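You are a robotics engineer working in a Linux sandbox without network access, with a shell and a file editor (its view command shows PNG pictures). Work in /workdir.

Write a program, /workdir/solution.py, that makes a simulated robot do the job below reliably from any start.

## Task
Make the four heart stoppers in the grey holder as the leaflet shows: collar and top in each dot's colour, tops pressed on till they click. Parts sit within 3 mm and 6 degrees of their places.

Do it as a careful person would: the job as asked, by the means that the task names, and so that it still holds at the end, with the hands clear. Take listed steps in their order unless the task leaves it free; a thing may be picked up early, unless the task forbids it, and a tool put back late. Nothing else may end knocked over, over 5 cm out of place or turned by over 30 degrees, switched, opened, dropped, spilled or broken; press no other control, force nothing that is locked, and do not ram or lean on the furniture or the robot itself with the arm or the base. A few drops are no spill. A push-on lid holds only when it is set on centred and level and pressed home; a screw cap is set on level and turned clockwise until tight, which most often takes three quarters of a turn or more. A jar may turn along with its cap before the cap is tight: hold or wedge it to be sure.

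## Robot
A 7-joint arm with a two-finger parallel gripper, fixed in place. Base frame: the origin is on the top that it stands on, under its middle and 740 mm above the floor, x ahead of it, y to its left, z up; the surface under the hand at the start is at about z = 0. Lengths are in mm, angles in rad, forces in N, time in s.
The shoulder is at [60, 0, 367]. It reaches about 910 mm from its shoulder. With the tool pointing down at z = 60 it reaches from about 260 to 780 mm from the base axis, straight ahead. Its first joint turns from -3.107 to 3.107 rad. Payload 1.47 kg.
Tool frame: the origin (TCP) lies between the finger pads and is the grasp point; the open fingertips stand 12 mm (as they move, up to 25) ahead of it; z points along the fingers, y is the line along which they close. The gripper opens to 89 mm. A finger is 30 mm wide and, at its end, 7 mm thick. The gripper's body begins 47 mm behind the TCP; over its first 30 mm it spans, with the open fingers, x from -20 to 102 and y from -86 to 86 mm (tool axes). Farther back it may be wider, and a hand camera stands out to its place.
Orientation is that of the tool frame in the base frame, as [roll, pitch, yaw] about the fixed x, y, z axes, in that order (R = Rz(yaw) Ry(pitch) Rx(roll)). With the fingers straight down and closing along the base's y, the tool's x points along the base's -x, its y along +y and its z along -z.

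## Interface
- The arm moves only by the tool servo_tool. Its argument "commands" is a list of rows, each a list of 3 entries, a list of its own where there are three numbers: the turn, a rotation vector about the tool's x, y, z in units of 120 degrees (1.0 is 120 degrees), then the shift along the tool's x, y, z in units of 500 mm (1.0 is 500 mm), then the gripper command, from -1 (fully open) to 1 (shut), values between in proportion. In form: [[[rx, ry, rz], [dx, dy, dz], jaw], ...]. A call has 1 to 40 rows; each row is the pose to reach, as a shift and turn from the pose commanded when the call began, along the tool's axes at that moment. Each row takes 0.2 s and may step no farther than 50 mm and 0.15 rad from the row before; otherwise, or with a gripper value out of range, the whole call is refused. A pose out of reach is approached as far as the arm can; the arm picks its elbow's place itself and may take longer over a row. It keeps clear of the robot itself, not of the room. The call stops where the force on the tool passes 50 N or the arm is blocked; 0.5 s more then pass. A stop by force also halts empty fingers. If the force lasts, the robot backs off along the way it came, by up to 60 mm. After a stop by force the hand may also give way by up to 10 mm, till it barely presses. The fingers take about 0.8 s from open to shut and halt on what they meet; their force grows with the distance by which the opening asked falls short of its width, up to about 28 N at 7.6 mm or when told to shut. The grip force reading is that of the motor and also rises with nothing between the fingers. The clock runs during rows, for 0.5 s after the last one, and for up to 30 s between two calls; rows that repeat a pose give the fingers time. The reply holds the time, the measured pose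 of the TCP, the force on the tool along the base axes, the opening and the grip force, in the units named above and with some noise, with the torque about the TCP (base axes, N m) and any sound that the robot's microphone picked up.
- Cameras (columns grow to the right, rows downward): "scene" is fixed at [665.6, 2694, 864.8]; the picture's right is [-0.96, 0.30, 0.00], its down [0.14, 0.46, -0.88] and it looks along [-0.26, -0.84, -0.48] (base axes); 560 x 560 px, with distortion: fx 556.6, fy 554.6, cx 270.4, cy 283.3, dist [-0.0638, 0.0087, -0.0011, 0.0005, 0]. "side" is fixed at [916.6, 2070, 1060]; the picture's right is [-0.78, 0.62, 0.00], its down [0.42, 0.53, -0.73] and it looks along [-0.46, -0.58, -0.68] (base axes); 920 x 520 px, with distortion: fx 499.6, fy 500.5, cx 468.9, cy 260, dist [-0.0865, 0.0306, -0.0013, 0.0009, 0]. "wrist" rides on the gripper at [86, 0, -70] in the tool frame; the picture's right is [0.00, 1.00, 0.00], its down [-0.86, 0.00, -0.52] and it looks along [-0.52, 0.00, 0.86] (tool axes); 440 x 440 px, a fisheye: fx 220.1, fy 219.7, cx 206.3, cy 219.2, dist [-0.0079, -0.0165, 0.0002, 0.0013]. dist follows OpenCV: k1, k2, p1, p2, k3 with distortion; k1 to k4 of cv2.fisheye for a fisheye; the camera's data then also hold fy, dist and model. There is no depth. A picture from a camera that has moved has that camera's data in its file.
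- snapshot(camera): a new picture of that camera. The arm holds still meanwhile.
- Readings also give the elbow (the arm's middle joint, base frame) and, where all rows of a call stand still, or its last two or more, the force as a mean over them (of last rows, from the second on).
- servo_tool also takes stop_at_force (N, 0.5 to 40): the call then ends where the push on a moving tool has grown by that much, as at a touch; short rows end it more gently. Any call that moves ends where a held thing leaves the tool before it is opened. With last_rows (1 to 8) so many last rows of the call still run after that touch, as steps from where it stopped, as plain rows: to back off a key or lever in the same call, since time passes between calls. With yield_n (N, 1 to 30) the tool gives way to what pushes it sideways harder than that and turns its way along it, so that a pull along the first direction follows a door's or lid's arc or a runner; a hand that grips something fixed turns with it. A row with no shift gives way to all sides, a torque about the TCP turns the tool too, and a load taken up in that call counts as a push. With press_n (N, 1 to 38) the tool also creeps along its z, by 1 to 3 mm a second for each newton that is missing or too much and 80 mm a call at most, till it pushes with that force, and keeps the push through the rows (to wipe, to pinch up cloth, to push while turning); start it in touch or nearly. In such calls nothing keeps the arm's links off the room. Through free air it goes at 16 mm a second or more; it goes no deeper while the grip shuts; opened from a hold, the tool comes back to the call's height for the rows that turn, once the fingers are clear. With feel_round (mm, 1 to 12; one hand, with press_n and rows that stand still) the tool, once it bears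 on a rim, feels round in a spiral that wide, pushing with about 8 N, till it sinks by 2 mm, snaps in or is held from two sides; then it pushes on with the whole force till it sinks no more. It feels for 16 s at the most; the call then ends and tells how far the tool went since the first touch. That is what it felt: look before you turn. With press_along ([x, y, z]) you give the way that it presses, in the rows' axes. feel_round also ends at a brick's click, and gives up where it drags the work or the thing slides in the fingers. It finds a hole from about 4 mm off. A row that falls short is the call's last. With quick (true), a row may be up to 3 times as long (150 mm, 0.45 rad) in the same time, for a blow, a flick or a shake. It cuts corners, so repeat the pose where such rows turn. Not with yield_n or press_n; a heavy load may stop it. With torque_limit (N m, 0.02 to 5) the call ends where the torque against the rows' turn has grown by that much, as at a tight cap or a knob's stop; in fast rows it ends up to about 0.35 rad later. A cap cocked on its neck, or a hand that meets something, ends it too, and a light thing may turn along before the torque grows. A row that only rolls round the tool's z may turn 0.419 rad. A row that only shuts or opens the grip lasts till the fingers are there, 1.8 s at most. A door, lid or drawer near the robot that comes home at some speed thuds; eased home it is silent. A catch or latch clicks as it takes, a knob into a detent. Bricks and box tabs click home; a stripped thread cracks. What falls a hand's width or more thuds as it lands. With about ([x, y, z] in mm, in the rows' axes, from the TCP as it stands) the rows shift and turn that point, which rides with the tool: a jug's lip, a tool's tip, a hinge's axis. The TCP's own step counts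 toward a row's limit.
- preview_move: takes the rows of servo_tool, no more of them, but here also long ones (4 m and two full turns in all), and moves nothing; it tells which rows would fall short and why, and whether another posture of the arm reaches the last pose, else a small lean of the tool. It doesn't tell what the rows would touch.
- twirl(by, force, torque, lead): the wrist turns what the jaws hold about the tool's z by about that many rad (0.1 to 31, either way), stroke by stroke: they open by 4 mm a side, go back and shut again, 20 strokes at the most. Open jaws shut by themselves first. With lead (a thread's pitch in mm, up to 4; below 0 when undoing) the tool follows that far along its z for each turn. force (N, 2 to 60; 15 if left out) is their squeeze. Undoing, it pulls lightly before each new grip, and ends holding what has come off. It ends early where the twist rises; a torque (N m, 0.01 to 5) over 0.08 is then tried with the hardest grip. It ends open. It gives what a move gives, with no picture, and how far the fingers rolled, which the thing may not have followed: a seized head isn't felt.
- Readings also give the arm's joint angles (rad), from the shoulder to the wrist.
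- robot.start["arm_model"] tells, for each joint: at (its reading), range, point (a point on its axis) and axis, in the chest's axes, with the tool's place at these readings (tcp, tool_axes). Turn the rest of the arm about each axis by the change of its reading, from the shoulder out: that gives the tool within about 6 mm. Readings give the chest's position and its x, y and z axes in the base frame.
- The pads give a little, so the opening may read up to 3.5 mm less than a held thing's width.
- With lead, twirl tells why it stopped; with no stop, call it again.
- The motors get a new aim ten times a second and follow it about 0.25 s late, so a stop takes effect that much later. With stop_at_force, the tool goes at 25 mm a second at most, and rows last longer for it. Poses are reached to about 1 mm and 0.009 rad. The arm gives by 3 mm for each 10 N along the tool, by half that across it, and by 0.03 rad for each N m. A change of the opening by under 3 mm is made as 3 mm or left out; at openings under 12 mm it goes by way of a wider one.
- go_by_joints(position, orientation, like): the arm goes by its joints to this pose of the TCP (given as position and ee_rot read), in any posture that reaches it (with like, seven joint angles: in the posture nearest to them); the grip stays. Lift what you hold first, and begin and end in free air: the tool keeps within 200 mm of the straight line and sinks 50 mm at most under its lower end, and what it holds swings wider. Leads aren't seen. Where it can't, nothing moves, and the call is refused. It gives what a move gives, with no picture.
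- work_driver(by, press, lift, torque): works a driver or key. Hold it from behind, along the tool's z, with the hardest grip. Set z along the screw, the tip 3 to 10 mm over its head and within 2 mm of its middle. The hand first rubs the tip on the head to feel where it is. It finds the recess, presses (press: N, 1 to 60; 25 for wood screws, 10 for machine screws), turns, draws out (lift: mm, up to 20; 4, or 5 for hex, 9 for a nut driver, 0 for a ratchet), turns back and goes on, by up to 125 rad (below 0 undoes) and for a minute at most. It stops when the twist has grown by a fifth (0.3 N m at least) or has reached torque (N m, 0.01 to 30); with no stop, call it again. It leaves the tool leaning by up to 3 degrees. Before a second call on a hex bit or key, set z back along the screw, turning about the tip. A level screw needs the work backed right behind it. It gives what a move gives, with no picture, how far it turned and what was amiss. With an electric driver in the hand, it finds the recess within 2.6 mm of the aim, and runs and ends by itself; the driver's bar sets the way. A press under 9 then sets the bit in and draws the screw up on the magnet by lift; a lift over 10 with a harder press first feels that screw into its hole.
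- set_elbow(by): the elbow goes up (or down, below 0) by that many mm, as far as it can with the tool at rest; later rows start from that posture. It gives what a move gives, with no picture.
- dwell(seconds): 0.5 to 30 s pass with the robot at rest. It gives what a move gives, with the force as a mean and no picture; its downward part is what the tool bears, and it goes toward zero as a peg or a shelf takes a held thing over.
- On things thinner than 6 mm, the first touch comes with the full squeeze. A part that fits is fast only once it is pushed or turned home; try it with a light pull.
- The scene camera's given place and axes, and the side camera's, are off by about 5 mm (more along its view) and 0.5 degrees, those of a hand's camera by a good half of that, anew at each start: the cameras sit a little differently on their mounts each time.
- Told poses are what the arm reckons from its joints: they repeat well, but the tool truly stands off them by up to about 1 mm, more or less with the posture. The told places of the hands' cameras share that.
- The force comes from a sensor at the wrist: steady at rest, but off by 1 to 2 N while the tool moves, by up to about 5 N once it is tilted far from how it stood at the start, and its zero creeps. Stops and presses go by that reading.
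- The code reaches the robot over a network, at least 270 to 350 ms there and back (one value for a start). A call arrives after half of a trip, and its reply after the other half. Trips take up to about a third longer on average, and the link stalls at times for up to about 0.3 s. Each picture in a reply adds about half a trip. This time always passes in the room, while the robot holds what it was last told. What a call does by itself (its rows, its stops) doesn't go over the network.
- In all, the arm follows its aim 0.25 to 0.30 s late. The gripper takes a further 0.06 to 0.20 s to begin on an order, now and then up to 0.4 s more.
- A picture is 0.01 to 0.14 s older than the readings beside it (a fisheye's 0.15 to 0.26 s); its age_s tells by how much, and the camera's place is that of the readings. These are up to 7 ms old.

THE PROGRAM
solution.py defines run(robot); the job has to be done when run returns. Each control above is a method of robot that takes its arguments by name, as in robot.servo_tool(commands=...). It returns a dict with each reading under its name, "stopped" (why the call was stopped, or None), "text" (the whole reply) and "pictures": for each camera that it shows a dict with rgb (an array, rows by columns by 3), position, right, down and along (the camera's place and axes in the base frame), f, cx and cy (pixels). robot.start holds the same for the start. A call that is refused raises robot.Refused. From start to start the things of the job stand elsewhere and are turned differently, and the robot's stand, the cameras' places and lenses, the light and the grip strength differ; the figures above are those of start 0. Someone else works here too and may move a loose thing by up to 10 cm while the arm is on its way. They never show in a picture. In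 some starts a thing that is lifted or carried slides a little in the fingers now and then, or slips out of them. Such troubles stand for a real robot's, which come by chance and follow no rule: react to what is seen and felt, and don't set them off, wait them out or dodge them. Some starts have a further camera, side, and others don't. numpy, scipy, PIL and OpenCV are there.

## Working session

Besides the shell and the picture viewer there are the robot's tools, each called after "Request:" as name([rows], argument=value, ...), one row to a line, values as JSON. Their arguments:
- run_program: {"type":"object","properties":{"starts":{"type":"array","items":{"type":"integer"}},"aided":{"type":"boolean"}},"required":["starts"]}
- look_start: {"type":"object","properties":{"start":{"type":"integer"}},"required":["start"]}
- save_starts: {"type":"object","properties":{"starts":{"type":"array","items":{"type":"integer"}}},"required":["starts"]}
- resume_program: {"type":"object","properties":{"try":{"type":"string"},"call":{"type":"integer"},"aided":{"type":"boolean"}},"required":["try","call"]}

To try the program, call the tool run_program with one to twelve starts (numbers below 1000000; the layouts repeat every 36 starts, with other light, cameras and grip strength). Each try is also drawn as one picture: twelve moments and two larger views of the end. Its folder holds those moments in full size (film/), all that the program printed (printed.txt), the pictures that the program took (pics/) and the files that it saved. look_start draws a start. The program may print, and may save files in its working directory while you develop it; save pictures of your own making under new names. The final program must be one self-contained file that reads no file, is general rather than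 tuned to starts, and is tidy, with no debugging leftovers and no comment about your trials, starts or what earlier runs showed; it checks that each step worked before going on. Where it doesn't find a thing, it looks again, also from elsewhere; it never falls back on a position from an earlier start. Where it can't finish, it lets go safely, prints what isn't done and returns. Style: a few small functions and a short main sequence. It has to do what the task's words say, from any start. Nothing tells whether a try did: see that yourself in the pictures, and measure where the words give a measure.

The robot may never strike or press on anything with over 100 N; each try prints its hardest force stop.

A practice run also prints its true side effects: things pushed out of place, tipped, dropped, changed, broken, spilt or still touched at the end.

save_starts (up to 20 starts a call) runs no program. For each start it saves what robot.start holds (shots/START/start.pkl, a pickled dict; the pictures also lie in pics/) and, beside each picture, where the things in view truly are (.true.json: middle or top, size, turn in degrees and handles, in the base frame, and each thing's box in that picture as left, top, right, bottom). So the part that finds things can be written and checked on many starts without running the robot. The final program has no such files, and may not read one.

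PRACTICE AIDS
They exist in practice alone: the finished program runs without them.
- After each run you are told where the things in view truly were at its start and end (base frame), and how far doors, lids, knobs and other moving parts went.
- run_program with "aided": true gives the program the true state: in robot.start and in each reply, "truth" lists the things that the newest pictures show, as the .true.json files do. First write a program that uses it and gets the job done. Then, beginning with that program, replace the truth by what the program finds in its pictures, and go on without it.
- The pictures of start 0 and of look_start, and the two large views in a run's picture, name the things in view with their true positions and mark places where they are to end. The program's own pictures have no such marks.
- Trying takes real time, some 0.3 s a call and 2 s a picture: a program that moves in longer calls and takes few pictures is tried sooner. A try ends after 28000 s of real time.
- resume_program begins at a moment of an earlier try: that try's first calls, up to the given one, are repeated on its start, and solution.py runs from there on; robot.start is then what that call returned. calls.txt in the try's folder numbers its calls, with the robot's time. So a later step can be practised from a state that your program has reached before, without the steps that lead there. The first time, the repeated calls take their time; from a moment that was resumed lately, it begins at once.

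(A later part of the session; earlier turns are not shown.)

Request:
run_program(starts=[86,87,88,89,90,91,92,93,94,95,96], aided=true)

```text
start 86: the program ran to its end; ended at 63 s after 36 calls; force stops 0; side effects: none; picture: runs/013_start86/film.png
truly, at the start (base frame, mm): stopper holder middle [266.0, 272.0, 20.0], turned -93.0 degrees; steel stopper middle [381.0, 247.0, 36.0], turned -95.0 degrees; red collar middle [169.0, 266.0, 6.0], turned -172.0 degrees; steel stopper middle [206.0, 480.0, 36.0], turned -150.0 degrees; yellow collar middle [65.0, 369.0, 6.0], turned 84.0 degrees; steel stopper middle [104.0, 533.0, 36.0], turned -52.0 degrees; teal collar middle [28.0, 302.0, 6.0], turned 177.0 degrees; steel stopper middle [273.0, 607.0, 36.0], turned 20.0 degrees; purple collar middle [129.0, 468.0, 6.0], turned 107.0 degrees; red heart top middle [392.0, 0.0, 10.0], turned 0.0 degrees; yellow heart top middle [82.0, 251.0, 10.0], turned 1.0 degrees; teal heart top middle [243.0, -11.0, 26.0], turned -176.0 degrees; purple heart top middle [395.0, 163.0, 10.0], turned -115.0 degrees; stopper leaflet middle [532.0, 250.0, 133.0], turned -90.0 degrees; peg board middle [206.0, -17.0, 14.0], turned -84.0 degrees
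truly, at the end (base frame, mm): stopper holder middle [266.0, 272.0, 20.0], turned -93.0 degrees; steel stopper middle [381.0, 247.0, 36.0], turned -95.0 degrees; red collar middle [169.0, 266.0, 6.0], turned -172.0 degrees; steel stopper middle [206.0, 480.0, 36.0], turned -150.0 degrees; yellow collar middle [65.0, 369.0, 6.0], turned 84.0 degrees; steel stopper middle [104.0, 533.0, 36.0], turned -52.0 degrees; teal collar middle [28.0, 302.0, 6.0], turned 177.0 degrees; steel stopper middle [273.0, 607.0, 36.0], turned 20.0 degrees; purple collar middle [129.0, 468.0, 6.0], turned 107.0 degrees; red heart top middle [392.0, 0.0, 10.0], turned 0.0 degrees; yellow heart top middle [82.0, 251.0, 10.0], turned 1.0 degrees; teal heart top middle [243.0, -11.0, 26.0], turned -176.0 degrees; purple heart top middle [395.0, 163.0, 10.0], turned -115.0 degrees; tall poured block middle [177.0, 775.0, 21.0], turned 10.0 degrees; medium poured block middle [274.0, 772.0, 16.0], turned -110.0 degrees; medium poured block middle [186.0, 877.0, 16.0], turned 110.0 degrees

start 87: the program ran to its end; ended at 60 s after 36 calls; force stops 0; side effects: none; picture: runs/013_start87/film.png
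truly, at the start (base frame, mm): stopper holder middle [302.0, 338.0, 20.0], turned -92.0 degrees; steel stopper middle [530.0, 605.0, 36.0], turned -170.0 degrees; red collar middle [201.0, 452.0, 6.0], turned 137.0 degrees; steel stopper middle [384.0, 459.0, 36.0], turned -138.0 degrees; yellow collar middle [300.0, 540.0, 6.0], turned -123.0 degrees; steel stopper middle [367.0, 691.0, 36.0], turned -128.0 degrees; teal collar middle [275.0, 594.0, 6.0], turned 172.0 degrees; steel stopper middle [152.0, 527.0, 36.0], turned 110.0 degrees; purple collar middle [99.0, 471.0, 6.0], turned -117.0 degrees; red heart top middle [411.0, 236.0, 10.0], turned -147.0 degrees; yellow heart top middle [450.0, 91.0, 10.0], turned -107.0 degrees; teal heart top middle [224.0, 137.0, 26.0], turned -52.0 degrees; purple heart top middle [222.0, 367.0, 10.0], turned -172.0 degrees; stopper leaflet middle [582.0, 350.0, 133.0], turned -90.0 degrees; drilled block middle [393.0, 565.0, 19.0], turned -90.0 degrees; peg board middle [212.0, 101.0, 14.0], turned -110.0 degrees
truly, at the end (base frame, mm): stopper holder middle [302.0, 338.0, 20.0], turned -92.0 degrees; steel stopper middle [530.0, 605.0, 36.0], turned -170.0 degrees; red collar middle [201.0, 452.0, 6.0], turned 137.0 degrees; steel stopper middle [384.0, 459.0, 36.0], turned -138.0 degrees; yellow collar middle [300.0, 540.0, 6.0], turned -123.0 degrees; steel stopper middle [367.0, 691.0, 36.0], turned -128.0 degrees; teal collar middle [275.0, 594.0, 6.0], turned 172.0 degrees; steel stopper middle [152.0, 527.0, 36.0], turned 110.0 degrees; purple collar middle [99.0, 471.0, 6.0], turned -117.0 degrees; red heart top middle [411.0, 236.0, 10.0], turned -147.0 degrees; yellow heart top middle [450.0, 91.0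, 10.0], turned -107.0 degrees; teal heart top middle [224.0, 137.0, 26.0], turned -52.0 degrees; purple heart top middle [222.0, 367.0, 10.0], turned -172.0 degrees; tall poured block middle [228.0, 875.0, 21.0], turned 10.0 degrees; drilled block middle [393.0, 565.0, 19.0], turned -90.0 degrees

start 88: the program ran to its end; ended at 60 s after 36 calls; force stops 0; side effects: none; picture: runs/013_start88/film.png
truly, at the start (base frame, mm): stopper holder middle [304.0, 316.0, 20.0], turned -89.0 degrees; steel stopper middle [336.0, 665.0, 36.0], turned -47.0 degrees; red collar middle [202.0, 316.0, 6.0], turned -26.0 degrees; steel stopper middle [299.0, 495.0, 36.0], turned -126.0 degrees; yellow collar middle [436.0, 410.0, 6.0], turned 121.0 degrees; steel stopper middle [185.0, 537.0, 36.0], turned -135.0 degrees; teal collar middle [494.0, 610.0, 6.0], turned -54.0 degrees; steel stopper middle [398.0, 166.0, 36.0], turned 48.0 degrees; purple collar middle [256.0, 575.0, 6.0], turned 175.0 degrees; red heart top middle [275.0, 8.0, 23.0], turned 118.0 degrees; yellow heart top middle [184.0, 305.0, 19.0], turned -67.0 degrees; teal heart top middle [344.0, -5.0, 10.0], turned 60.0 degrees; purple heart top middle [323.0, 77.0, 16.0], turned -136.0 degrees; peg board middle [219.0, 73.0, 14.0], turned -111.0 degrees; stopper leaflet middle [586.0, 319.0, 133.0], turned -90.0 degrees
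truly, at the end (base frame, mm): stopper holder middle [304.0, 316.0, 20.0], turned -89.0 degrees; steel stopper middle [336.0, 665.0, 36.0], turned -47.0 degrees; red collar middle [202.0, 316.0, 6.0], turned -26.0 degrees; steel stopper middle [299.0, 495.0, 36.0], turned -126.0 degrees; yellow collar middle [436.0, 410.0, 6.0], turned 121.0 degrees; steel stopper middle [185.0, 537.0, 36.0], turned -135.0 degrees; teal collar middle [494.0, 610.0, 6.0], turned -54.0 degrees; steel stopper middle [398.0, 166.0, 36.0], turned 48.0 degrees; purple collar middle [256.0, 575.0, 6.0], turned 175.0 degrees; red heart top middle [275.0, 8.0, 23.0], turned 118.0 degrees; yellow heart top middle [184.0, 305.0, 19.0], turned -67.0 degrees; teal heart top middle [344.0, -5.0, 10.0], turned 60.0 degrees; purple heart top middle [323.0, 77.0, 16.0], turned -136.0 degrees; tall poured block middle [227.0, 825.0, 21.0], turned 10.0 degrees; medium poured block middle [324.0, 822.0, 16.0], turned -110.0 degrees; drilled block middle [393.0, 515.0, 19.0], turned -90.0 degrees

start 89: the program ran to its end; ended at 52 s after 36 calls; force stops 0; side effects: none; picture: runs/013_start89/film.png
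truly, at the start (base frame, mm): stopper holder middle [403.0, 128.0, 20.0], turned -153.0 degrees; steel stopper middle [224.0, 290.0, 36.0], turned 97.0 degrees; red collar middle [340.0, 223.0, 6.0], turned -79.0 degrees; steel stopper middle [429.0, 346.0, 36.0], turned 64.0 degrees; yellow collar middle [713.0, 410.0, 6.0], turned -35.0 degrees; steel stopper middle [657.0, 320.0, 36.0], turned 78.0 degrees; teal collar middle [373.0, 489.0, 6.0], turned 130.0 degrees; steel stopper middle [500.0, 438.0, 36.0], turned -8.0 degrees; purple collar middle [349.0, 337.0, 6.0], turned -152.0 degrees; red heart top middle [331.0, 244.0, 18.0], turned -162.0 degrees; yellow heart top middle [172.0, -123.0, 10.0], turned -11.0 degrees; teal heart top middle [262.0, -162.0, 10.0], turned 179.0 degrees; purple heart top middle [321.0, -116.0, 10.0], turned -178.0 degrees; stopper leaflet middle [605.0, 10.0, 133.0], turned -138.0 degrees; peg board middle [235.0, -2.0, 14.0], turned -135.0 degrees
truly, at the end (base frame, mm): stopper holder middle [403.0, 128.0, 20.0], turned -153.0 degrees; steel stopper middle [224.0, 290.0, 36.0], turned 97.0 degrees; red collar middle [340.0, 223.0, 6.0], turned -79.0 degrees; steel stopper middle [429.0, 346.0, 36.0], turned 64.0 degrees; yellow collar middle [713.0, 410.0, 6.0], turned -35.0 degrees; steel stopper middle [657.0, 320.0, 36.0], turned 78.0 degrees; teal collar middle [373.0, 489.0, 6.0], turned 130.0 degrees; steel stopper middle [500.0, 438.0, 36.0], turned -8.0 degrees; purple collar middle [349.0, 337.0, 6.0], turned -152.0 degrees; red heart top middle [331.0, 244.0, 18.0], turned -162.0 degrees; yellow heart top middle [172.0, -123.0, 10.0], turned -11.0 degrees; teal heart top middle [262.0, -162.0, 10.0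], turned 179.0 degrees; purple heart top middle [321.0, -116.0, 10.0], turned -178.0 degrees; tall poured block middle [709.0, 599.0, 21.0], turned -35.0 degrees; drilled block middle [607.0, 263.0, 19.0], turned -135.0 degrees

start 90: the program ran to its end; ended at 59 s after 36 calls; force stops 0; side effects: none; picture: runs/013_start90/film.png
truly, at the start (base frame, mm): stopper holder middle [433.0, -32.0, 20.0], turned -134.0 degrees; steel stopper middle [578.0, 206.0, 36.0], turned -43.0 degrees; red collar middle [517.0, 121.0, 6.0], turned 5.0 degrees; steel stopper middle [744.0, 151.0, 36.0], turned -147.0 degrees; yellow collar middle [365.0, 42.0, 6.0], turned -139.0 degrees; steel stopper middle [314.0, 64.0, 36.0], turned 112.0 degrees; teal collar middle [819.0, 47.0, 6.0], turned -161.0 degrees; steel stopper middle [623.0, -16.0, 36.0], turned 65.0 degrees; purple collar middle [401.0, 85.0, 6.0], turned 121.0 degrees; red heart top middle [410.0, -219.0, 10.0], turned -69.0 degrees; yellow heart top middle [192.0, -251.0, 21.0], turned -32.0 degrees; teal heart top middle [512.0, -57.0, 10.0], turned -141.0 degrees; purple heart top middle [266.0, 77.0, 10.0], turned 56.0 degrees; drilled block middle [642.0, 86.0, 19.0], turned -135.0 degrees
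truly, at the end (base frame, mm): stopper holder middle [433.0, -32.0, 20.0], turned -134.0 degrees; steel stopper middle [578.0, 206.0, 36.0], turned -43.0 degrees; red collar middle [517.0, 121.0, 6.0], turned 5.0 degrees; steel stopper middle [744.0, 151.0, 36.0], turned -147.0 degrees; yellow collar middle [365.0, 42.0, 6.0], turned -139.0 degrees; steel stopper middle [314.0, 64.0, 36.0], turned 112.0 degrees; teal collar middle [819.0, 47.0, 6.0], turned -161.0 degrees; steel stopper middle [623.0, -16.0, 36.0], turned 65.0 degrees; purple collar middle [401.0, 85.0, 6.0], turned 121.0 degrees; red heart top middle [410.0, -219.0, 10.0], turned -69.0 degrees; yellow heart top middle [192.0, -251.0, 21.0], turned -32.0 degrees; teal heart top middle [512.0, -57.0, 10.0], turned -141.0 degrees; purple heart top middle [266.0, 77.0, 10.0], turned 56.0 degrees; tall poured block middle [744.0, 423.0, 21.0], turned -35.0 degrees; medium poured block middle [810.0, 352.0, 16.0], turned -155.0 degrees; drilled block middle [642.0, 86.0, 19.0], turned -135.0 degrees

start 91: the program ran to its end; ended at 56 s after 36 calls; force stops 0; side effects: none; picture: runs/013_start91/film.png
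truly, at the start (base frame, mm): stopper holder middle [552.0, 167.0, 20.0], turned -131.0 degrees; steel stopper middle [494.0, 240.0, 36.0], turned -82.0 degrees; red collar middle [647.0, 343.0, 6.0], turned -24.0 degrees; steel stopper middle [541.0, 428.0, 36.0], turned 118.0 degrees; yellow collar middle [703.0, 191.0, 6.0], turned 130.0 degrees; steel stopper middle [622.0, 450.0, 36.0], turned -100.0 degrees; teal collar middle [415.0, 370.0, 6.0], turned 128.0 degrees; steel stopper middle [586.0, 396.0, 36.0], turned -87.0 degrees; purple collar middle [772.0, 368.0, 6.0], turned 20.0 degrees; red heart top middle [271.0, -40.0, 15.0], turned -150.0 degrees; yellow heart top middle [466.0, 299.0, 10.0], turned -72.0 degrees; teal heart top middle [355.0, 49.0, 21.0], turned 15.0 degrees; purple heart top middle [364.0, -39.0, 10.0], turned 10.0 degrees; peg board middle [269.0, 69.0, 14.0], turned -124.0 degrees
truly, at the end (base frame, mm): stopper holder middle [552.0, 167.0, 20.0], turned -131.0 degrees; steel stopper middle [494.0, 240.0, 36.0], turned -82.0 degrees; red collar middle [647.0, 343.0, 6.0], turned -24.0 degrees; steel stopper middle [541.0, 428.0, 36.0], turned 118.0 degrees; yellow collar middle [703.0, 191.0, 6.0], turned 130.0 degrees; steel stopper middle [622.0, 450.0, 36.0], turned -100.0 degrees; teal collar middle [415.0, 370.0, 6.0], turned 128.0 degrees; steel stopper middle [586.0, 396.0, 36.0], turned -87.0 degrees; purple collar middle [772.0, 368.0, 6.0], turned 20.0 degrees; red heart top middle [271.0, -40.0, 15.0], turned -150.0 degrees; yellow heart top middle [466.0, 299.0, 10.0], turned -72.0 degrees; teal heart top middle [355.0, 49.0, 21.0], turned 15.0 degrees; purple heart top middle [364.0, -39.0, 10.0], turned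 10.0 degrees; drilled block middle [748.0, 263.0, 19.0], turned -135.0 degrees

start 92: the program ran to its end; ended at 52 s after 36 calls; force stops 0; side effects: none; picture: runs/013_start92/film.png
truly, at the start (base frame, mm): stopper holder middle [481.0, 247.0, 20.0], turned -133.0 degrees; steel stopper middle [485.0, 465.0, 36.0], turned 172.0 degrees; red collar middle [305.0, 294.0, 6.0], turned -130.0 degrees; steel stopper middle [427.0, 341.0, 36.0], turned -109.0 degrees; yellow collar middle [572.0, 215.0, 6.0], turned 164.0 degrees; steel stopper middle [801.0, 334.0, 36.0], turned -9.0 degrees; teal collar middle [590.0, 432.0, 6.0], turned -172.0 degrees; steel stopper middle [496.0, 585.0, 36.0], turned -102.0 degrees; purple collar middle [656.0, 496.0, 6.0], turned 13.0 degrees; red heart top middle [510.0, 130.0, 10.0], turned 53.0 degrees; yellow heart top middle [362.0, -56.0, 10.0], turned 167.0 degrees; teal heart top middle [294.0, 273.0, 18.0], turned -18.0 degrees; purple heart top middle [326.0, 121.0, 20.0], turned 30.0 degrees; stopper leaflet middle [659.0, 48.0, 133.0], turned -135.0 degrees; peg board middle [253.0, 165.0, 14.0], turned -133.0 degrees
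truly, at the end (base frame, mm): stopper holder middle [481.0, 247.0, 20.0], turned -133.0 degrees; steel stopper middle [485.0, 465.0, 36.0], turned 172.0 degrees; red collar middle [305.0, 294.0, 6.0], turned -130.0 degrees; steel stopper middle [427.0, 341.0, 36.0], turned -109.0 degrees; yellow collar middle [572.0, 215.0, 6.0], turned 164.0 degrees; steel stopper middle [801.0, 334.0, 36.0], turned -9.0 degrees; teal collar middle [590.0, 432.0, 6.0], turned -172.0 degrees; steel stopper middle [496.0, 585.0, 36.0], turned -102.0 degrees; purple collar middle [656.0, 496.0, 6.0], turned 13.0 degrees; red heart top middle [510.0, 130.0, 10.0], turned 53.0 degrees; yellow heart top middle [362.0, -56.0, 10.0], turned 167.0 degrees; teal heart top middle [294.0, 273.0, 18.0], turned -18.0 degrees; purple heart top middle [326.0, 121.0, 20.0], turned 30.0 degrees; drilled block middle [677.0, 334.0, 19.0], turned -135.0 degrees; peg board middle [253.0, 165.0, 14.0], turned -133.0 degrees

start 93: the program ran to its end; ended at 60 s after 36 calls; force stops 0; side effects: none; picture: runs/013_start93/film.png
truly, at the start (base frame, mm): stopper holder middle [257.0, 328.0, 20.0], turned -84.0 degrees; steel stopper middle [331.0, 725.0, 36.0], turned 176.0 degrees; red collar middle [365.0, 624.0, 6.0], turned 23.0 degrees; steel stopper middle [142.0, 510.0, 13.0], turned 150.0 degrees; yellow collar middle [161.0, 457.0, 6.0], turned 77.0 degrees; steel stopper middle [495.0, 590.0, 36.0], turned 75.0 degrees; teal collar middle [119.0, 394.0, 6.0], turned 47.0 degrees; steel stopper middle [219.0, 493.0, 36.0], turned -129.0 degrees; purple collar middle [347.0, 341.0, 6.0], turned -107.0 degrees; red heart top middle [387.0, 277.0, 10.0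], turned 175.0 degrees; yellow heart top middle [124.0, 392.0, 21.0], turned -90.0 degrees; teal heart top middle [288.0, 10.0, 10.0], turned -50.0 degrees; purple heart top middle [310.0, 131.0, 26.0], turned 47.0 degrees; drilled block middle [230.0, 590.0, 19.0], turned -93.0 degrees
truly, at the end (base frame, mm): stopper holder middle [257.0, 328.0, 20.0], turned -84.0 degrees; steel stopper middle [331.0, 725.0, 36.0], turned 176.0 degrees; red collar middle [365.0, 624.0, 6.0], turned 23.0 degrees; steel stopper middle [142.0, 510.0, 13.0], turned 150.0 degrees; yellow collar middle [161.0, 457.0, 6.0], turned 77.0 degrees; steel stopper middle [495.0, 590.0, 36.0], turned 75.0 degrees; teal collar middle [119.0, 394.0, 6.0], turned 47.0 degrees; steel stopper middle [219.0, 493.0, 36.0], turned -129.0 degrees; purple collar middle [347.0, 341.0, 6.0], turned -107.0 degrees; red heart top middle [387.0, 277.0, 10.0], turned 175.0 degrees; yellow heart top middle [124.0, 392.0, 21.0], turned -90.0 degrees; teal heart top middle [288.0, 10.0, 10.0], turned -50.0 degrees; purple heart top middle [310.0, 131.0, 26.0], turned 47.0 degrees; drilled block middle [230.0, 590.0, 19.0], turned -93.0 degrees; tall poured block middle [178.0, 875.0, 21.0], turned 10.0 degrees

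start 94: the program ran to its end; ended at 59 s after 36 calls; force stops 0; side effects: none; picture: runs/013_start94/film.png
truly, at the start (base frame, mm): stopper holder middle [344.0, 368.0, 20.0], turned -93.0 degrees; steel stopper middle [158.0, 419.0, 36.0], turned -165.0 degrees; red collar middle [295.0, 564.0, 6.0], turned -61.0 degrees; steel stopper middle [434.0, 468.0, 36.0], turned -33.0 degrees; yellow collar middle [142.0, 577.0, 6.0], turned 24.0 degrees; steel stopper middle [435.0, 677.0, 36.0], turned 46.0 degrees; teal collar middle [293.0, 663.0, 6.0], turned -12.0 degrees; steel stopper middle [367.0, 664.0, 36.0], turned 150.0 degrees; purple collar middle [245.0, 498.0, 6.0], turned -1.0 degrees; red heart top middle [429.0, 70.0, 10.0], turned 33.0 degrees; yellow heart top middle [252.0, 375.0, 10.0], turned 145.0 degrees; teal heart top middle [326.0, 29.0, 10.0], turned 72.0 degrees; purple heart top middle [301.0, 117.0, 26.0], turned 130.0 degrees; peg board middle [289.0, 132.0, 14.0], turned -96.0 degrees; drilled block middle [393.0, 565.0, 19.0], turned -90.0 degrees
truly, at the end (base frame, mm): stopper holder middle [344.0, 368.0, 20.0], turned -93.0 degrees; steel stopper middle [158.0, 419.0, 36.0], turned -165.0 degrees; red collar middle [295.0, 564.0, 6.0], turned -61.0 degrees; steel stopper middle [434.0, 468.0, 36.0], turned -33.0 degrees; yellow collar middle [142.0, 577.0, 6.0], turned 24.0 degrees; steel stopper middle [435.0, 677.0, 36.0], turned 46.0 degrees; teal collar middle [293.0, 663.0, 6.0], turned -12.0 degrees; steel stopper middle [367.0, 664.0, 36.0], turned 150.0 degrees; purple collar middle [245.0, 498.0, 6.0], turned -1.0 degrees; red heart top middle [429.0, 70.0, 10.0], turned 33.0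 degrees; yellow heart top middle [252.0, 375.0, 10.0], turned 145.0 degrees; teal heart top middle [326.0, 29.0, 10.0], turned 72.0 degrees; purple heart top middle [301.0, 117.0, 26.0], turned 130.0 degrees; tall poured block middle [228.0, 875.0, 21.0], turned 10.0 degrees; drilled block middle [393.0, 565.0, 19.0], turned -90.0 degrees

start 95: the program ran to its end; ended at 59 s after 36 calls; force stops 0; side effects: none; picture: runs/013_start95/film.png
truly, at the start (base frame, mm): stopper holder middle [445.0, 284.0, 20.0], turned 0.0 degrees; steel stopper middle [358.0, 86.0, 36.0], turned 100.0 degrees; red collar middle [145.0, 343.0, 6.0], turned -30.0 degrees; steel stopper middle [416.0, 418.0, 36.0], turned 8.0 degrees; yellow collar middle [147.0, 103.0, 6.0], turned 104.0 degrees; steel stopper middle [244.0, 166.0, 36.0], turned -74.0 degrees; teal collar middle [344.0, 183.0, 6.0], turned 87.0 degrees; steel stopper middle [129.0, 440.0, 36.0], turned 81.0 degrees; purple collar middle [257.0, 220.0, 6.0], turned 91.0 degrees; red heart top middle [543.0, 407.0, 10.0], turned 55.0 degrees; yellow heart top middle [685.0, 422.0, 10.0], turned 67.0 degrees; teal heart top middle [763.0, 269.0, 26.0], turned -6.0 degrees; purple heart top middle [672.0, 333.0, 26.0], turned -139.0 degrees
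truly, at the end (base frame, mm): stopper holder middle [445.0, 284.0, 20.0], turned 0.0 degrees; steel stopper middle [358.0, 86.0, 36.0], turned 100.0 degrees; red collar middle [145.0, 343.0, 6.0], turned -30.0 degrees; steel stopper middle [416.0, 418.0, 36.0], turned 8.0 degrees; yellow collar middle [147.0, 103.0, 6.0], turned 104.0 degrees; steel stopper middle [244.0, 166.0, 36.0], turned -74.0 degrees; teal collar middle [344.0, 183.0, 6.0], turned 87.0 degrees; steel stopper middle [129.0, 440.0, 36.0], turned 81.0 degrees; purple collar middle [257.0, 220.0, 6.0], turned 91.0 degrees; red heart top middle [543.0, 407.0, 10.0], turned 55.0 degrees; yellow heart top middle [685.0, 422.0, 10.0], turned 67.0 degrees; teal heart top middle [763.0, 269.0, 26.0], turned -6.0 degrees; purple heart top middle [672.0, 333.0, 26.0], turned -139.0 degrees; stopper leaflet middle [450.0, 582.0, 133.0], turned 0.0 degrees; peg board middle [721.0, 292.0, 14.0], turned -13.0 degrees; drilled block middle [235.0, 393.0, 19.0], turned 0.0 degrees

start 96: the program ran to its end; ended at 62 s after 36 calls; force stops 0; side effects: none; picture: runs/013_start96/film.png
truly, at the start (base frame, mm): stopper holder middle [290.0, 231.0, 20.0], turned -86.0 degrees; steel stopper middle [181.0, 580.0, 36.0], turned 51.0 degrees; red collar middle [354.0, 572.0, 6.0], turned 85.0 degrees; steel stopper middle [391.0, 184.0, 36.0], turned -165.0 degrees; yellow collar middle [405.0, 318.0, 6.0], turned -23.0 degrees; steel stopper middle [205.0, 361.0, 36.0], turned 173.0 degrees; teal collar middle [459.0, 597.0, 6.0], turned 173.0 degrees; steel stopper middle [106.0, 444.0, 36.0], turned 4.0 degrees; purple collar middle [226.0, 417.0, 6.0], turned 52.0 degrees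; red heart top middle [253.0, -36.0, 26.0], turned 39.0 degrees; yellow heart top middle [435.0, 217.0, 10.0], turned 179.0 degrees; teal heart top middle [363.0, -78.0, 10.0], turned -145.0 degrees; purple heart top middle [411.0, 296.0, 18.0], turned 19.0 degrees; stopper leaflet middle [583.0, 280.0, 133.0], turned -90.0 degrees; peg board middle [259.0, -8.0, 14.0], turned -96.0 degrees
truly, at the end (base frame, mm): stopper holder middle [290.0, 231.0, 20.0], turned -86.0 degrees; steel stopper middle [181.0, 580.0, 36.0], turned 51.0 degrees; red collar middle [354.0, 572.0, 6.0], turned 85.0 degrees; steel stopper middle [391.0, 184.0, 36.0], turned -165.0 degrees; yellow collar middle [405.0, 318.0, 6.0], turned -23.0 degrees; steel stopper middle [205.0, 361.0, 36.0], turned 173.0 degrees; teal collar middle [459.0, 597.0, 6.0], turned 173.0 degrees; steel stopper middle [106.0, 444.0, 36.0], turned 4.0 degrees; purple collar middle [226.0, 417.0, 6.0], turned 52.0 degrees; red heart top middle [253.0, -36.0, 26.0], turned 39.0 degrees; yellow heart top middle [435.0, 217.0, 10.0], turned 179.0 degrees; teal heart top middle [363.0, -78.0, 10.0], turned -145.0 degrees; purple heart top middle [411.0, 296.0, 18.0], turned 19.0 degrees; tall poured block middle [227.0, 775.0, 21.0], turned 10.0 degrees; medium poured block middle [324.0, 772.0, 16.0], turned -110.0 degrees; medium poured block middle [236.0, 877.0, 16.0], turned 110.0 degrees
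```

Request:
run_program(starts=[97,98,99,100,101,102,103,104,105,106,107], aided=true)

```text
start 97: the program ran to its end; ended at 54 s after 36 calls; force stops 0; side effects: none; picture: runs/014_start97/film.png
truly, at the start (base frame, mm): stopper holder middle [427.0, 87.0, 20.0], turned -131.0 degrees; steel stopper middle [499.0, 33.0, 36.0], turned 122.0 degrees; red collar middle [298.0, 114.0, 6.0], turned -165.0 degrees; steel stopper middle [744.0, 204.0, 36.0], turned 96.0 degrees; yellow collar middle [546.0, 220.0, 6.0], turned -105.0 degrees; steel stopper middle [609.0, 315.0, 36.0], turned 74.0 degrees; teal collar middle [590.0, 90.0, 6.0], turned -124.0 degrees; steel stopper middle [748.0, 124.0, 36.0], turned -48.0 degrees; purple collar middle [401.0, 181.0, 6.0], turned 85.0 degrees; red heart top middle [165.0, -190.0, 10.0], turned -143.0 degrees; yellow heart top middle [523.0, -34.0, 10.0], turned 144.0 degrees; teal heart top middle [334.0, -202.0, 10.0], turned 103.0 degrees; purple heart top middle [475.0, -84.0, 10.0], turned 159.0 degrees; stopper leaflet middle [614.0, -141.0, 133.0], turned -135.0 degrees; peg board middle [246.0, -135.0, 14.0], turned -167.0 degrees
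truly, at the end (base frame, mm): stopper holder middle [427.0, 87.0, 20.0], turned -131.0 degrees; steel stopper middle [499.0, 33.0, 36.0], turned 122.0 degrees; red collar middle [298.0, 114.0, 6.0], turned -165.0 degrees; steel stopper middle [744.0, 204.0, 36.0], turned 96.0 degrees; yellow collar middle [546.0, 220.0, 6.0], turned -105.0 degrees; steel stopper middle [609.0, 315.0, 36.0], turned 74.0 degrees; teal collar middle [590.0, 90.0, 6.0], turned -124.0 degrees; steel stopper middle [748.0, 124.0, 36.0], turned -48.0 degrees; purple collar middle [401.0, 181.0, 6.0], turned 85.0 degrees; red heart top middle [165.0, -190.0, 10.0], turned -143.0 degrees; yellow heart top middle [523.0, -34.0, 10.0], turned 144.0 degrees; teal heart top middle [334.0, -202.0, 10.0], turned 103.0 degrees; purple heart top middle [475.0, -84.0, 10.0], turned 159.0 degrees; tall poured block middle [744.0, 493.0, 21.0], turned -35.0 degrees

start 98: the program ran to its end; ended at 64 s after 38 calls; force stops 0; side effects: none; picture: runs/014_start98/film.png
truly, at the start (base frame, mm): stopper holder middle [344.0, -163.0, 20.0], turned 95.0 degrees; steel stopper middle [436.0, -256.0, 36.0], turned -162.0 degrees; red collar middle [615.0, -230.0, 6.0], turned 79.0 degrees; steel stopper middle [531.0, -85.0, 36.0], turned 65.0 degrees; yellow collar middle [521.0, -221.0, 6.0], turned 118.0 degrees; steel stopper middle [657.0, -389.0, 36.0], turned 25.0 degrees; teal collar middle [498.0, -148.0, 6.0], turned -62.0 degrees; steel stopper middle [589.0, -170.0, 36.0], turned -10.0 degrees; purple collar middle [263.0, -306.0, 6.0], turned 84.0 degrees; red heart top middle [186.0, -266.0, 10.0], turned 34.0 degrees; yellow heart top middle [249.0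, -347.0, 10.0], turned 64.0 degrees; teal heart top middle [122.0, -265.0, 10.0], turned 146.0 degrees; purple heart top middle [157.0, -169.0, 26.0], turned -6.0 degrees; peg board middle [211.0, -171.0, 14.0], turned 177.0 degrees
truly, at the end (base frame, mm): stopper holder middle [344.0, -163.0, 20.0], turned 95.0 degrees; steel stopper middle [436.0, -256.0, 36.0], turned -162.0 degrees; red collar middle [615.0, -230.0, 6.0], turned 79.0 degrees; steel stopper middle [531.0, -85.0, 36.0], turned 65.0 degrees; yellow collar middle [521.0, -221.0, 6.0], turned 118.0 degrees; steel stopper middle [657.0, -389.0, 36.0], turned 25.0 degrees; teal collar middle [498.0, -148.0, 6.0], turned -62.0 degrees; steel stopper middle [589.0, -170.0, 36.0], turned -10.0 degrees; purple collar middle [263.0, -306.0, 6.0], turned 84.0 degrees; red heart top middle [186.0, -266.0, 10.0], turned 34.0 degrees; yellow heart top middle [249.0, -347.0, 10.0], turned 64.0 degrees; teal heart top middle [122.0, -265.0, 10.0], turned 146.0 degrees; purple heart top middle [157.0, -169.0, 26.0], turned -6.0 degrees; tall poured block middle [875.0, -178.0, 21.0], turned -80.0 degrees

start 99: the program ran to its end; ended at 57 s after 36 calls; force stops 0; side effects: none; picture: runs/014_start99/film.png
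truly, at the start (base frame, mm): stopper holder middle [416.0, 83.0, 20.0], turned -50.0 degrees; steel stopper middle [346.0, 249.0, 36.0], turned 7.0 degrees; red collar middle [446.0, 318.0, 6.0], turned 42.0 degrees; steel stopper middle [396.0, 447.0, 36.0], turned -135.0 degrees; yellow collar middle [485.0, 180.0, 6.0], turned 67.0 degrees; steel stopper middle [520.0, 339.0, 36.0], turned -113.0 degrees; teal collar middle [570.0, 372.0, 6.0], turned 56.0 degrees; steel stopper middle [523.0, 110.0, 36.0], turned 99.0 degrees; purple collar middle [661.0, 282.0, 6.0], turned -157.0 degrees; red heart top middle [326.0, -130.0, 10.0], turned 35.0 degrees; yellow heart top middle [285.0, 200.0, 10.0], turned -81.0 degrees; teal heart top middle [180.0, -185.0, 10.0], turned 74.0 degrees; purple heart top middle [301.0, -183.0, 10.0], turned -74.0 degrees; drilled block middle [607.0, 192.0, 19.0], turned -135.0 degrees
truly, at the end (base frame, mm): stopper holder middle [416.0, 83.0, 20.0], turned -50.0 degrees; steel stopper middle [346.0, 249.0, 36.0], turned 7.0 degrees; red collar middle [446.0, 318.0, 6.0], turned 42.0 degrees; steel stopper middle [396.0, 447.0, 36.0], turned -135.0 degrees; yellow collar middle [485.0, 180.0, 6.0], turned 67.0 degrees; steel stopper middle [520.0, 339.0, 36.0], turned -113.0 degrees; teal collar middle [570.0, 372.0, 6.0], turned 56.0 degrees; steel stopper middle [523.0, 110.0, 36.0], turned 99.0 degrees; purple collar middle [661.0, 282.0, 6.0], turned -157.0 degrees; red heart top middle [326.0, -130.0, 10.0], turned 35.0 degrees; yellow heart top middle [285.0, 200.0, 10.0], turned -81.0 degrees; teal heart top middle [180.0, -185.0, 10.0], turned 74.0 degrees; purple heart top middle [301.0, -183.0, 10.0], turned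 -74.0 degrees; tall poured block middle [709.0, 529.0, 21.0], turned -35.0 degrees; drilled block middle [607.0, 192.0, 19.0], turned -135.0 degrees; medium poured block middle [775.0, 458.0, 16.0], turned -155.0 degrees

start 100: the program ran to its end; ended at 56 s after 36 calls; force stops 0; side effects: none; picture: runs/014_start100/film.png
truly, at the start (base frame, mm): stopper holder middle [196.0, 400.0, 20.0], turned -2.0 degrees; steel stopper middle [342.0, 322.0, 36.0], turned 40.0 degrees; red collar middle [427.0, 287.0, 6.0], turned 120.0 degrees; steel stopper middle [181.0, 593.0, 36.0], turned 174.0 degrees; yellow collar middle [182.0, 525.0, 6.0], turned -107.0 degrees; steel stopper middle [87.0, 513.0, 36.0], turned -42.0 degrees; teal collar middle [398.0, 691.0, 6.0], turned 168.0 degrees; steel stopper middle [417.0, 401.0, 36.0], turned -3.0 degrees; purple collar middle [251.0, 214.0, 6.0], turned -166.0 degrees; red heart top middle [280.0, -16.0, 18.0], turned 60.0 degrees; yellow heart top middle [313.0, 107.0, 26.0], turned 146.0 degrees; teal heart top middle [431.0, 3.0, 10.0], turned 77.0 degrees; purple heart top middle [448.0, 274.0, 18.0], turned 118.0 degrees
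truly, at the end (base frame, mm): stopper holder middle [196.0, 400.0, 20.0], turned -2.0 degrees; steel stopper middle [342.0, 322.0, 36.0], turned 40.0 degrees; red collar middle [427.0, 287.0, 6.0], turned 120.0 degrees; steel stopper middle [181.0, 593.0, 36.0], turned 174.0 degrees; yellow collar middle [182.0, 525.0, 6.0], turned -107.0 degrees; steel stopper middle [87.0, 513.0, 36.0], turned -42.0 degrees; teal collar middle [398.0, 691.0, 6.0], turned 168.0 degrees; steel stopper middle [417.0, 401.0, 36.0], turned -3.0 degrees; purple collar middle [251.0, 214.0, 6.0], turned -166.0 degrees; red heart top middle [280.0, -16.0, 18.0], turned 60.0 degrees; yellow heart top middle [313.0, 107.0, 26.0], turned 146.0 degrees; teal heart top middle [431.0, 3.0, 10.0], turned 77.0 degrees; purple heart top middle [448.0, 274.0, 18.0], turned 118.0 degrees; tall poured block middle [228.0, 875.0, 21.0], turned 10.0 degrees; drilled block middle [393.0, 565.0, 19.0], turned -90.0 degrees

start 101: the program ran to its end; ended at 62 s after 36 calls; force stops 0; side effects: none; picture: runs/014_start101/film.png
truly, at the start (base frame, mm): stopper holder middle [203.0, 337.0, 20.0], turned 172.0 degrees; steel stopper middle [225.0, 237.0, 36.0], turned 153.0 degrees; red collar middle [297.0, 209.0, 6.0], turned -158.0 degrees; steel stopper middle [3.0, 521.0, 36.0], turned 108.0 degrees; yellow collar middle [-16.0, 463.0, 6.0], turned 30.0 degrees; steel stopper middle [34.0, 392.0, 36.0], turned 16.0 degrees; teal collar middle [252.0, 503.0, 6.0], turned -153.0 degrees; steel stopper middle [169.0, 522.0, 36.0], turned 113.0 degrees; purple collar middle [149.0, 204.0, 6.0], turned -61.0 degrees; red heart top middle [315.0, -96.0, 10.0],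 turned -114.0 degrees; yellow heart top middle [353.0, 125.0, 10.0], turned 160.0 degrees; teal heart top middle [369.0, -17.0, 10.0], turned 117.0 degrees; purple heart top middle [274.0, 110.0, 10.0], turned -178.0 degrees; stopper leaflet middle [532.0, 250.0, 133.0], turned -90.0 degrees; peg board middle [268.0, 15.0, 14.0], turned -90.0 degrees
truly, at the end (base frame, mm): stopper holder middle [203.0, 337.0, 20.0], turned 172.0 degrees; steel stopper middle [225.0, 237.0, 36.0], turned 153.0 degrees; red collar middle [297.0, 209.0, 6.0], turned -158.0 degrees; steel stopper middle [3.0, 521.0, 36.0], turned 108.0 degrees; yellow collar middle [-16.0, 463.0, 6.0], turned 30.0 degrees; steel stopper middle [34.0, 392.0, 36.0], turned 16.0 degrees; teal collar middle [252.0, 503.0, 6.0], turned -153.0 degrees; steel stopper middle [169.0, 522.0, 36.0], turned 113.0 degrees; purple collar middle [149.0, 204.0, 6.0], turned -61.0 degrees; red heart top middle [315.0, -96.0, 10.0], turned -114.0 degrees; yellow heart top middle [353.0, 125.0, 10.0], turned 160.0 degrees; teal heart top middle [369.0, -17.0, 10.0], turned 117.0 degrees; purple heart top middle [274.0, 110.0, 10.0], turned -178.0 degrees; tall poured block middle [177.0, 775.0, 21.0], turned 10.0 degrees; medium poured block middle [274.0, 772.0, 16.0], turned -110.0 degrees; drilled block middle [343.0, 465.0, 19.0], turned -90.0 degrees

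start 102: the program ran to its end; ended at 58 s after 36 calls; force stops 0; side effects: none; picture: runs/014_start102/film.png
truly, at the start (base frame, mm): stopper holder middle [91.0, 267.0, 20.0], turned -1.0 degrees; steel stopper middle [330.0, 195.0, 36.0], turned 137.0 degrees; red collar middle [275.0, 172.0, 6.0], turned 167.0 degrees; steel stopper middle [371.0, 556.0, 36.0], turned 113.0 degrees; yellow collar middle [11.0, 445.0, 6.0], turned 166.0 degrees; steel stopper middle [160.0, 431.0, 36.0], turned 133.0 degrees; teal collar middle [130.0, 493.0, 6.0], turned 58.0 degrees; steel stopper middle [8.0, 378.0, 36.0], turned 153.0 degrees; purple collar middle [320.0, 557.0, 6.0], turned -169.0 degrees; red heart top middle [270.0, -87.0, 10.0], turned -102.0 degrees; yellow heart top middle [137.0, 361.0, 10.0], turned 2.0 degrees; teal heart top middle [340.0, -97.0, 10.0], turned 145.0 degrees; purple heart top middle [321.0, 313.0, 10.0], turned -39.0 degrees
truly, at the end (base frame, mm): stopper holder middle [91.0, 267.0, 20.0], turned -1.0 degrees; steel stopper middle [330.0, 195.0, 36.0], turned 137.0 degrees; red collar middle [275.0, 172.0, 6.0], turned 167.0 degrees; steel stopper middle [371.0, 556.0, 36.0], turned 113.0 degrees; yellow collar middle [11.0, 445.0, 6.0], turned 166.0 degrees; steel stopper middle [160.0, 431.0, 36.0], turned 133.0 degrees; teal collar middle [130.0, 493.0, 6.0], turned 58.0 degrees; steel stopper middle [8.0, 378.0, 36.0], turned 153.0 degrees; purple collar middle [320.0, 557.0, 6.0], turned -169.0 degrees; red heart top middle [270.0, -87.0, 10.0], turned -102.0 degrees; yellow heart top middle [137.0, 361.0, 10.0], turned 2.0 degrees; teal heart top middle [340.0, -97.0, 10.0], turned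 145.0 degrees; purple heart top middle [321.0, 313.0, 10.0], turned -39.0 degrees; tall poured block middle [127.0, 775.0, 21.0], turned 10.0 degrees; medium poured block middle [224.0, 772.0, 16.0], turned -110.0 degrees; medium poured block middle [136.0, 877.0, 16.0], turned 110.0 degrees

start 103: the program crashed; ended at 28 s after 22 calls; force stops 0; side effects: none; picture: runs/014_start103/film.png
truly, at the start (base frame, mm): stopper holder middle [429.0, 149.0, 20.0], turned 13.0 degrees; steel stopper middle [217.0, 444.0, 36.0], turned -148.0 degrees; red collar middle [471.0, 250.0, 6.0], turned 32.0 degrees; steel stopper middle [370.0, 268.0, 36.0], turned 21.0 degrees; yellow collar middle [542.0, 287.0, 6.0], turned 178.0 degrees; steel stopper middle [198.0, 294.0, 36.0], turned 41.0 degrees; teal collar middle [308.0, 590.0, 6.0], turned -174.0 degrees; steel stopper middle [672.0, 234.0, 36.0], turned -131.0 degrees; purple collar middle [442.0, 429.0, 6.0], turned -139.0 degrees; red heart top middle [559.0, 381.0, 10.0], turned 179.0 degrees; yellow heart top middle [756.0, 431.0, 10.0], turned 75.0 degrees; teal heart top middle [627.0, 313.0, 10.0], turned 64.0 degrees; purple heart top middle [841.0, 237.0, 26.0], turned 147.0 degrees; medium poured block middle [28.0, 324.0, 16.0], turned -20.0 degrees; tall poured block middle [25.0, 227.0, 21.0], turned 100.0 degrees; low poured block middle [-38.0, 419.0, 10.0], turned 80.0 degrees
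truly, at the end (base frame, mm): stopper holder middle [429.0, 149.0, 20.0], turned 13.0 degrees; steel stopper middle [217.0, 444.0, 36.0], turned -148.0 degrees; red collar middle [471.0, 250.0, 6.0], turned 32.0 degrees; steel stopper middle [370.0, 268.0, 36.0], turned 21.0 degrees; yellow collar middle [542.0, 287.0, 6.0], turned 178.0 degrees; steel stopper middle [198.0, 294.0, 36.0], turned 41.0 degrees; steel stopper middle [672.0, 234.0, 36.0], turned -131.0 degrees; purple collar middle [442.0, 429.0, 6.0], turned -139.0 degrees; red heart top middle [559.0, 381.0, 10.0], turned 179.0 degrees; yellow heart top middle [756.0, 431.0, 10.0], turned 75.0 degrees; teal heart top middle [627.0, 313.0, 10.0], turned 64.0 degrees; purple heart top middle [841.0, 237.0, 26.0], turned 147.0 degrees
Traceback (most recent call last):
  File "solution.py", line 94, in run
    L=T['stopper leaflet']; H=T['stopper holder']; n=rz(L['yaw'])@[0,-1,0]; h=np.array(H['centre'])
      ~^^^^^^^^^^^^^^^^^^^
KeyError: 'stopper leaflet'

start 104: the program ran to its end; ended at 59 s after 38 calls; force stops 0; side effects: none; picture: runs/014_start104/film.png
truly, at the start (base frame, mm): stopper holder middle [462.0, -302.0, 20.0], turned -178.0 degrees; steel stopper middle [669.0, -253.0, 36.0], turned -147.0 degrees; red collar middle [714.0, -134.0, 6.0], turned 14.0 degrees; steel stopper middle [720.0, -278.0, 36.0], turned 15.0 degrees; yellow collar middle [526.0, -391.0, 6.0], turned 132.0 degrees; steel stopper middle [454.0, -155.0, 36.0], turned -52.0 degrees; teal collar middle [351.0, -402.0, 6.0], turned 87.0 degrees; steel stopper middle [745.0, -397.0, 36.0], turned -84.0 degrees; purple collar middle [397.0, -204.0, 6.0], turned 88.0 degrees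; red heart top middle [100.0, -313.0, 20.0], turned -74.0 degrees; yellow heart top middle [392.0, -422.0, 10.0], turned 166.0 degrees; teal heart top middle [221.0, -431.0, 10.0], turned 74.0 degrees; purple heart top middle [561.0, -411.0, 14.0], turned -163.0 degrees
truly, at the end (base frame, mm): stopper holder middle [462.0, -302.0, 20.0], turned -178.0 degrees; steel stopper middle [669.0, -253.0, 36.0], turned -147.0 degrees; red collar middle [714.0, -134.0, 6.0], turned 14.0 degrees; steel stopper middle [720.0, -278.0, 36.0], turned 15.0 degrees; yellow collar middle [526.0, -391.0, 6.0], turned 132.0 degrees; steel stopper middle [454.0, -155.0, 36.0], turned -52.0 degrees; teal collar middle [351.0, -402.0, 6.0], turned 87.0 degrees; steel stopper middle [745.0, -397.0, 36.0], turned -84.0 degrees; purple collar middle [397.0, -204.0, 6.0], turned 88.0 degrees; red heart top middle [100.0, -313.0, 20.0], turned -74.0 degrees; yellow heart top middle [392.0, -422.0, 10.0], turned 166.0 degrees; teal heart top middle [221.0, -431.0, 10.0], turned 74.0 degrees; purple heart top middle [561.0, -411.0, 14.0], turned -163.0 degrees

start 105: the program ran to its end; ended at 51 s after 36 calls; force stops 0; side effects: none; picture: runs/014_start105/film.png
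truly, at the start (base frame, mm): stopper holder middle [373.0, -8.0, 20.0], turned -134.0 degrees; steel stopper middle [212.0, -56.0, 36.0], turned 37.0 degrees; red collar middle [659.0, 169.0, 6.0], turned -2.0 degrees; steel stopper middle [243.0, 21.0, 36.0], turned -142.0 degrees; yellow collar middle [317.0, 141.0, 6.0], turned 62.0 degrees; steel stopper middle [266.0, 240.0, 36.0], turned -114.0 degrees; teal collar middle [727.0, 117.0, 6.0], turned -84.0 degrees; steel stopper middle [404.0, -151.0, 36.0], turned -38.0 degrees; purple collar middle [487.0, 131.0, 6.0], turned 9.0 degrees; red heart top middle [132.0, -316.0, 10.0], turned 56.0 degrees; yellow heart top middle [208.0, -245.0, 18.0], turned -65.0 degrees; teal heart top middle [332.0, -221.0, 10.0], turned 156.0 degrees; purple heart top middle [252.0, -279.0, 10.0], turned 117.0 degrees; stopper leaflet middle [553.0, -199.0, 133.0], turned -135.0 degrees; peg board middle [174.0, -157.0, 14.0], turned -136.0 degrees
truly, at the end (base frame, mm): stopper holder middle [373.0, -8.0, 20.0], turned -134.0 degrees; steel stopper middle [212.0, -56.0, 36.0], turned 37.0 degrees; red collar middle [659.0, 169.0, 6.0], turned -2.0 degrees; steel stopper middle [243.0, 21.0, 36.0], turned -142.0 degrees; yellow collar middle [317.0, 141.0, 6.0], turned 62.0 degrees; steel stopper middle [266.0, 240.0, 36.0], turned -114.0 degrees; teal collar middle [727.0, 117.0, 6.0], turned -84.0 degrees; steel stopper middle [404.0, -151.0, 36.0], turned -38.0 degrees; purple collar middle [487.0, 131.0, 6.0], turned 9.0 degrees; red heart top middle [132.0, -316.0, 10.0], turned 56.0 degrees; yellow heart top middle [208.0, -245.0, 18.0], turned -65.0 degrees; teal heart top middle [332.0, -221.0, 10.0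], turned 156.0 degrees; purple heart top middle [252.0, -279.0, 10.0], turned 117.0 degrees; tall poured block middle [673.0, 423.0, 21.0], turned -35.0 degrees; medium poured block middle [739.0, 352.0, 16.0], turned -155.0 degrees; medium poured block middle [752.0, 489.0, 16.0], turned 65.0 degrees

start 106: the program ran to its end; ended at 60 s after 36 calls; force stops 0; side effects: none; picture: runs/014_start106/film.png
truly, at the start (base frame, mm): stopper holder middle [214.0, 285.0, 20.0], turned -102.0 degrees; steel stopper middle [92.0, 492.0, 36.0], turned -137.0 degrees; red collar middle [258.0, 663.0, 6.0], turned 147.0 degrees; steel stopper middle [178.0, 500.0, 36.0], turned -143.0 degrees; yellow collar middle [326.0, 221.0, 6.0], turned 5.0 degrees; steel stopper middle [237.0, 479.0, 36.0], turned 168.0 degrees; teal collar middle [200.0, 588.0, 6.0], turned -174.0 degrees; steel stopper middle [83.0, 418.0, 36.0], turned 39.0 degrees; purple collar middle [463.0, 605.0, 6.0], turned 6.0 degrees; red heart top middle [357.0, 41.0, 25.0], turned -53.0 degrees; yellow heart top middle [314.0, -53.0, 10.0], turned 0.0 degrees; teal heart top middle [287.0, 17.0, 26.0], turned -144.0 degrees; purple heart top middle [328.0, 197.0, 18.0], turned -24.0 degrees; drilled block middle [343.0, 515.0, 19.0], turned -90.0 degrees; stopper leaflet middle [520.0, 281.0, 133.0], turned -93.0 degrees
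truly, at the end (base frame, mm): stopper holder middle [214.0, 285.0, 20.0], turned -102.0 degrees; steel stopper middle [92.0, 492.0, 36.0], turned -137.0 degrees; red collar middle [258.0, 663.0, 6.0], turned 147.0 degrees; steel stopper middle [178.0, 500.0, 36.0], turned -143.0 degrees; yellow collar middle [326.0, 221.0, 6.0], turned 5.0 degrees; steel stopper middle [237.0, 479.0, 36.0], turned 168.0 degrees; teal collar middle [200.0, 588.0, 6.0], turned -174.0 degrees; steel stopper middle [83.0, 418.0, 36.0], turned 39.0 degrees; purple collar middle [463.0, 605.0, 6.0], turned 6.0 degrees; red heart top middle [357.0, 41.0, 25.0], turned -53.0 degrees; yellow heart top middle [314.0, -53.0, 10.0], turned 0.0 degrees; teal heart top middle [287.0, 17.0, 26.0], turned -144.0 degrees; purple heart top middle [328.0, 197.0, 18.0], turned -24.0 degrees; tall poured block middle [177.0, 825.0, 21.0], turned 10.0 degrees

start 107: the program ran to its end; ended at 61 s after 38 calls; force stops 0; side effects: none; picture: runs/014_start107/film.png
truly, at the start (base frame, mm): stopper holder middle [451.0, -306.0, 20.0], turned 168.0 degrees; steel stopper middle [642.0, -167.0, 36.0], turned -99.0 degrees; red collar middle [408.0, -420.0, 6.0], turned -137.0 degrees; steel stopper middle [644.0, -309.0, 13.0], turned 31.0 degrees; yellow collar middle [755.0, -393.0, 6.0], turned 40.0 degrees; steel stopper middle [800.0, -314.0, 36.0], turned -57.0 degrees; teal collar middle [479.0, -135.0, 6.0], turned 146.0 degrees; steel stopper middle [480.0, -432.0, 36.0], turned 6.0 degrees; purple collar middle [365.0, -205.0, 6.0], turned -1.0 degrees; red heart top middle [118.0, -438.0, 10.0], turned -38.0 degrees; yellow heart top middle [338.0, -446.0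, 10.0], turned 160.0 degrees; teal heart top middle [170.0, -244.0, 26.0], turned -134.0 degrees; purple heart top middle [248.0, -209.0, 26.0], turned -10.0 degrees; peg board middle [202.0, -230.0, 14.0], turned -173.0 degrees
truly, at the end (base frame, mm): stopper holder middle [451.0, -306.0, 20.0], turned 168.0 degrees; steel stopper middle [642.0, -167.0, 36.0], turned -99.0 degrees; red collar middle [408.0, -420.0, 6.0], turned -137.0 degrees; steel stopper middle [644.0, -309.0, 13.0], turned 31.0 degrees; yellow collar middle [755.0, -393.0, 6.0], turned 40.0 degrees; steel stopper middle [800.0, -314.0, 36.0], turned -57.0 degrees; teal collar middle [479.0, -135.0, 6.0], turned 146.0 degrees; steel stopper middle [480.0, -432.0, 36.0], turned 6.0 degrees; purple collar middle [365.0, -205.0, 6.0], turned -1.0 degrees; red heart top middle [118.0, -438.0, 10.0], turned -38.0 degrees; yellow heart top middle [338.0, -446.0, 10.0], turned 160.0 degrees; teal heart top middle [170.0, -244.0, 26.0], turned -134.0 degrees; purple heart top middle [248.0, -209.0, 26.0], turned -10.0 degrees
```

```bash
cd /workdir; ls runs/*/log.pkl | wc -l; cat runs/01[1-4]*/printed.txt | head; df -h . | tail -1
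```

```text
38
Traceback (most recent call last):
  File "solution.py", line 94, in run
    L=T['stopper leaflet']; H=T['stopper holder']; n=rz(L['yaw'])@[0,-1,0]; h=np.array(H['centre'])
      ~^^^^^^^^^^^^^^^^^^^
KeyError: 'stopper leaflet'
Traceback (most recent call last):
/dev/vda        252G  2.3G   79G   3% /
```

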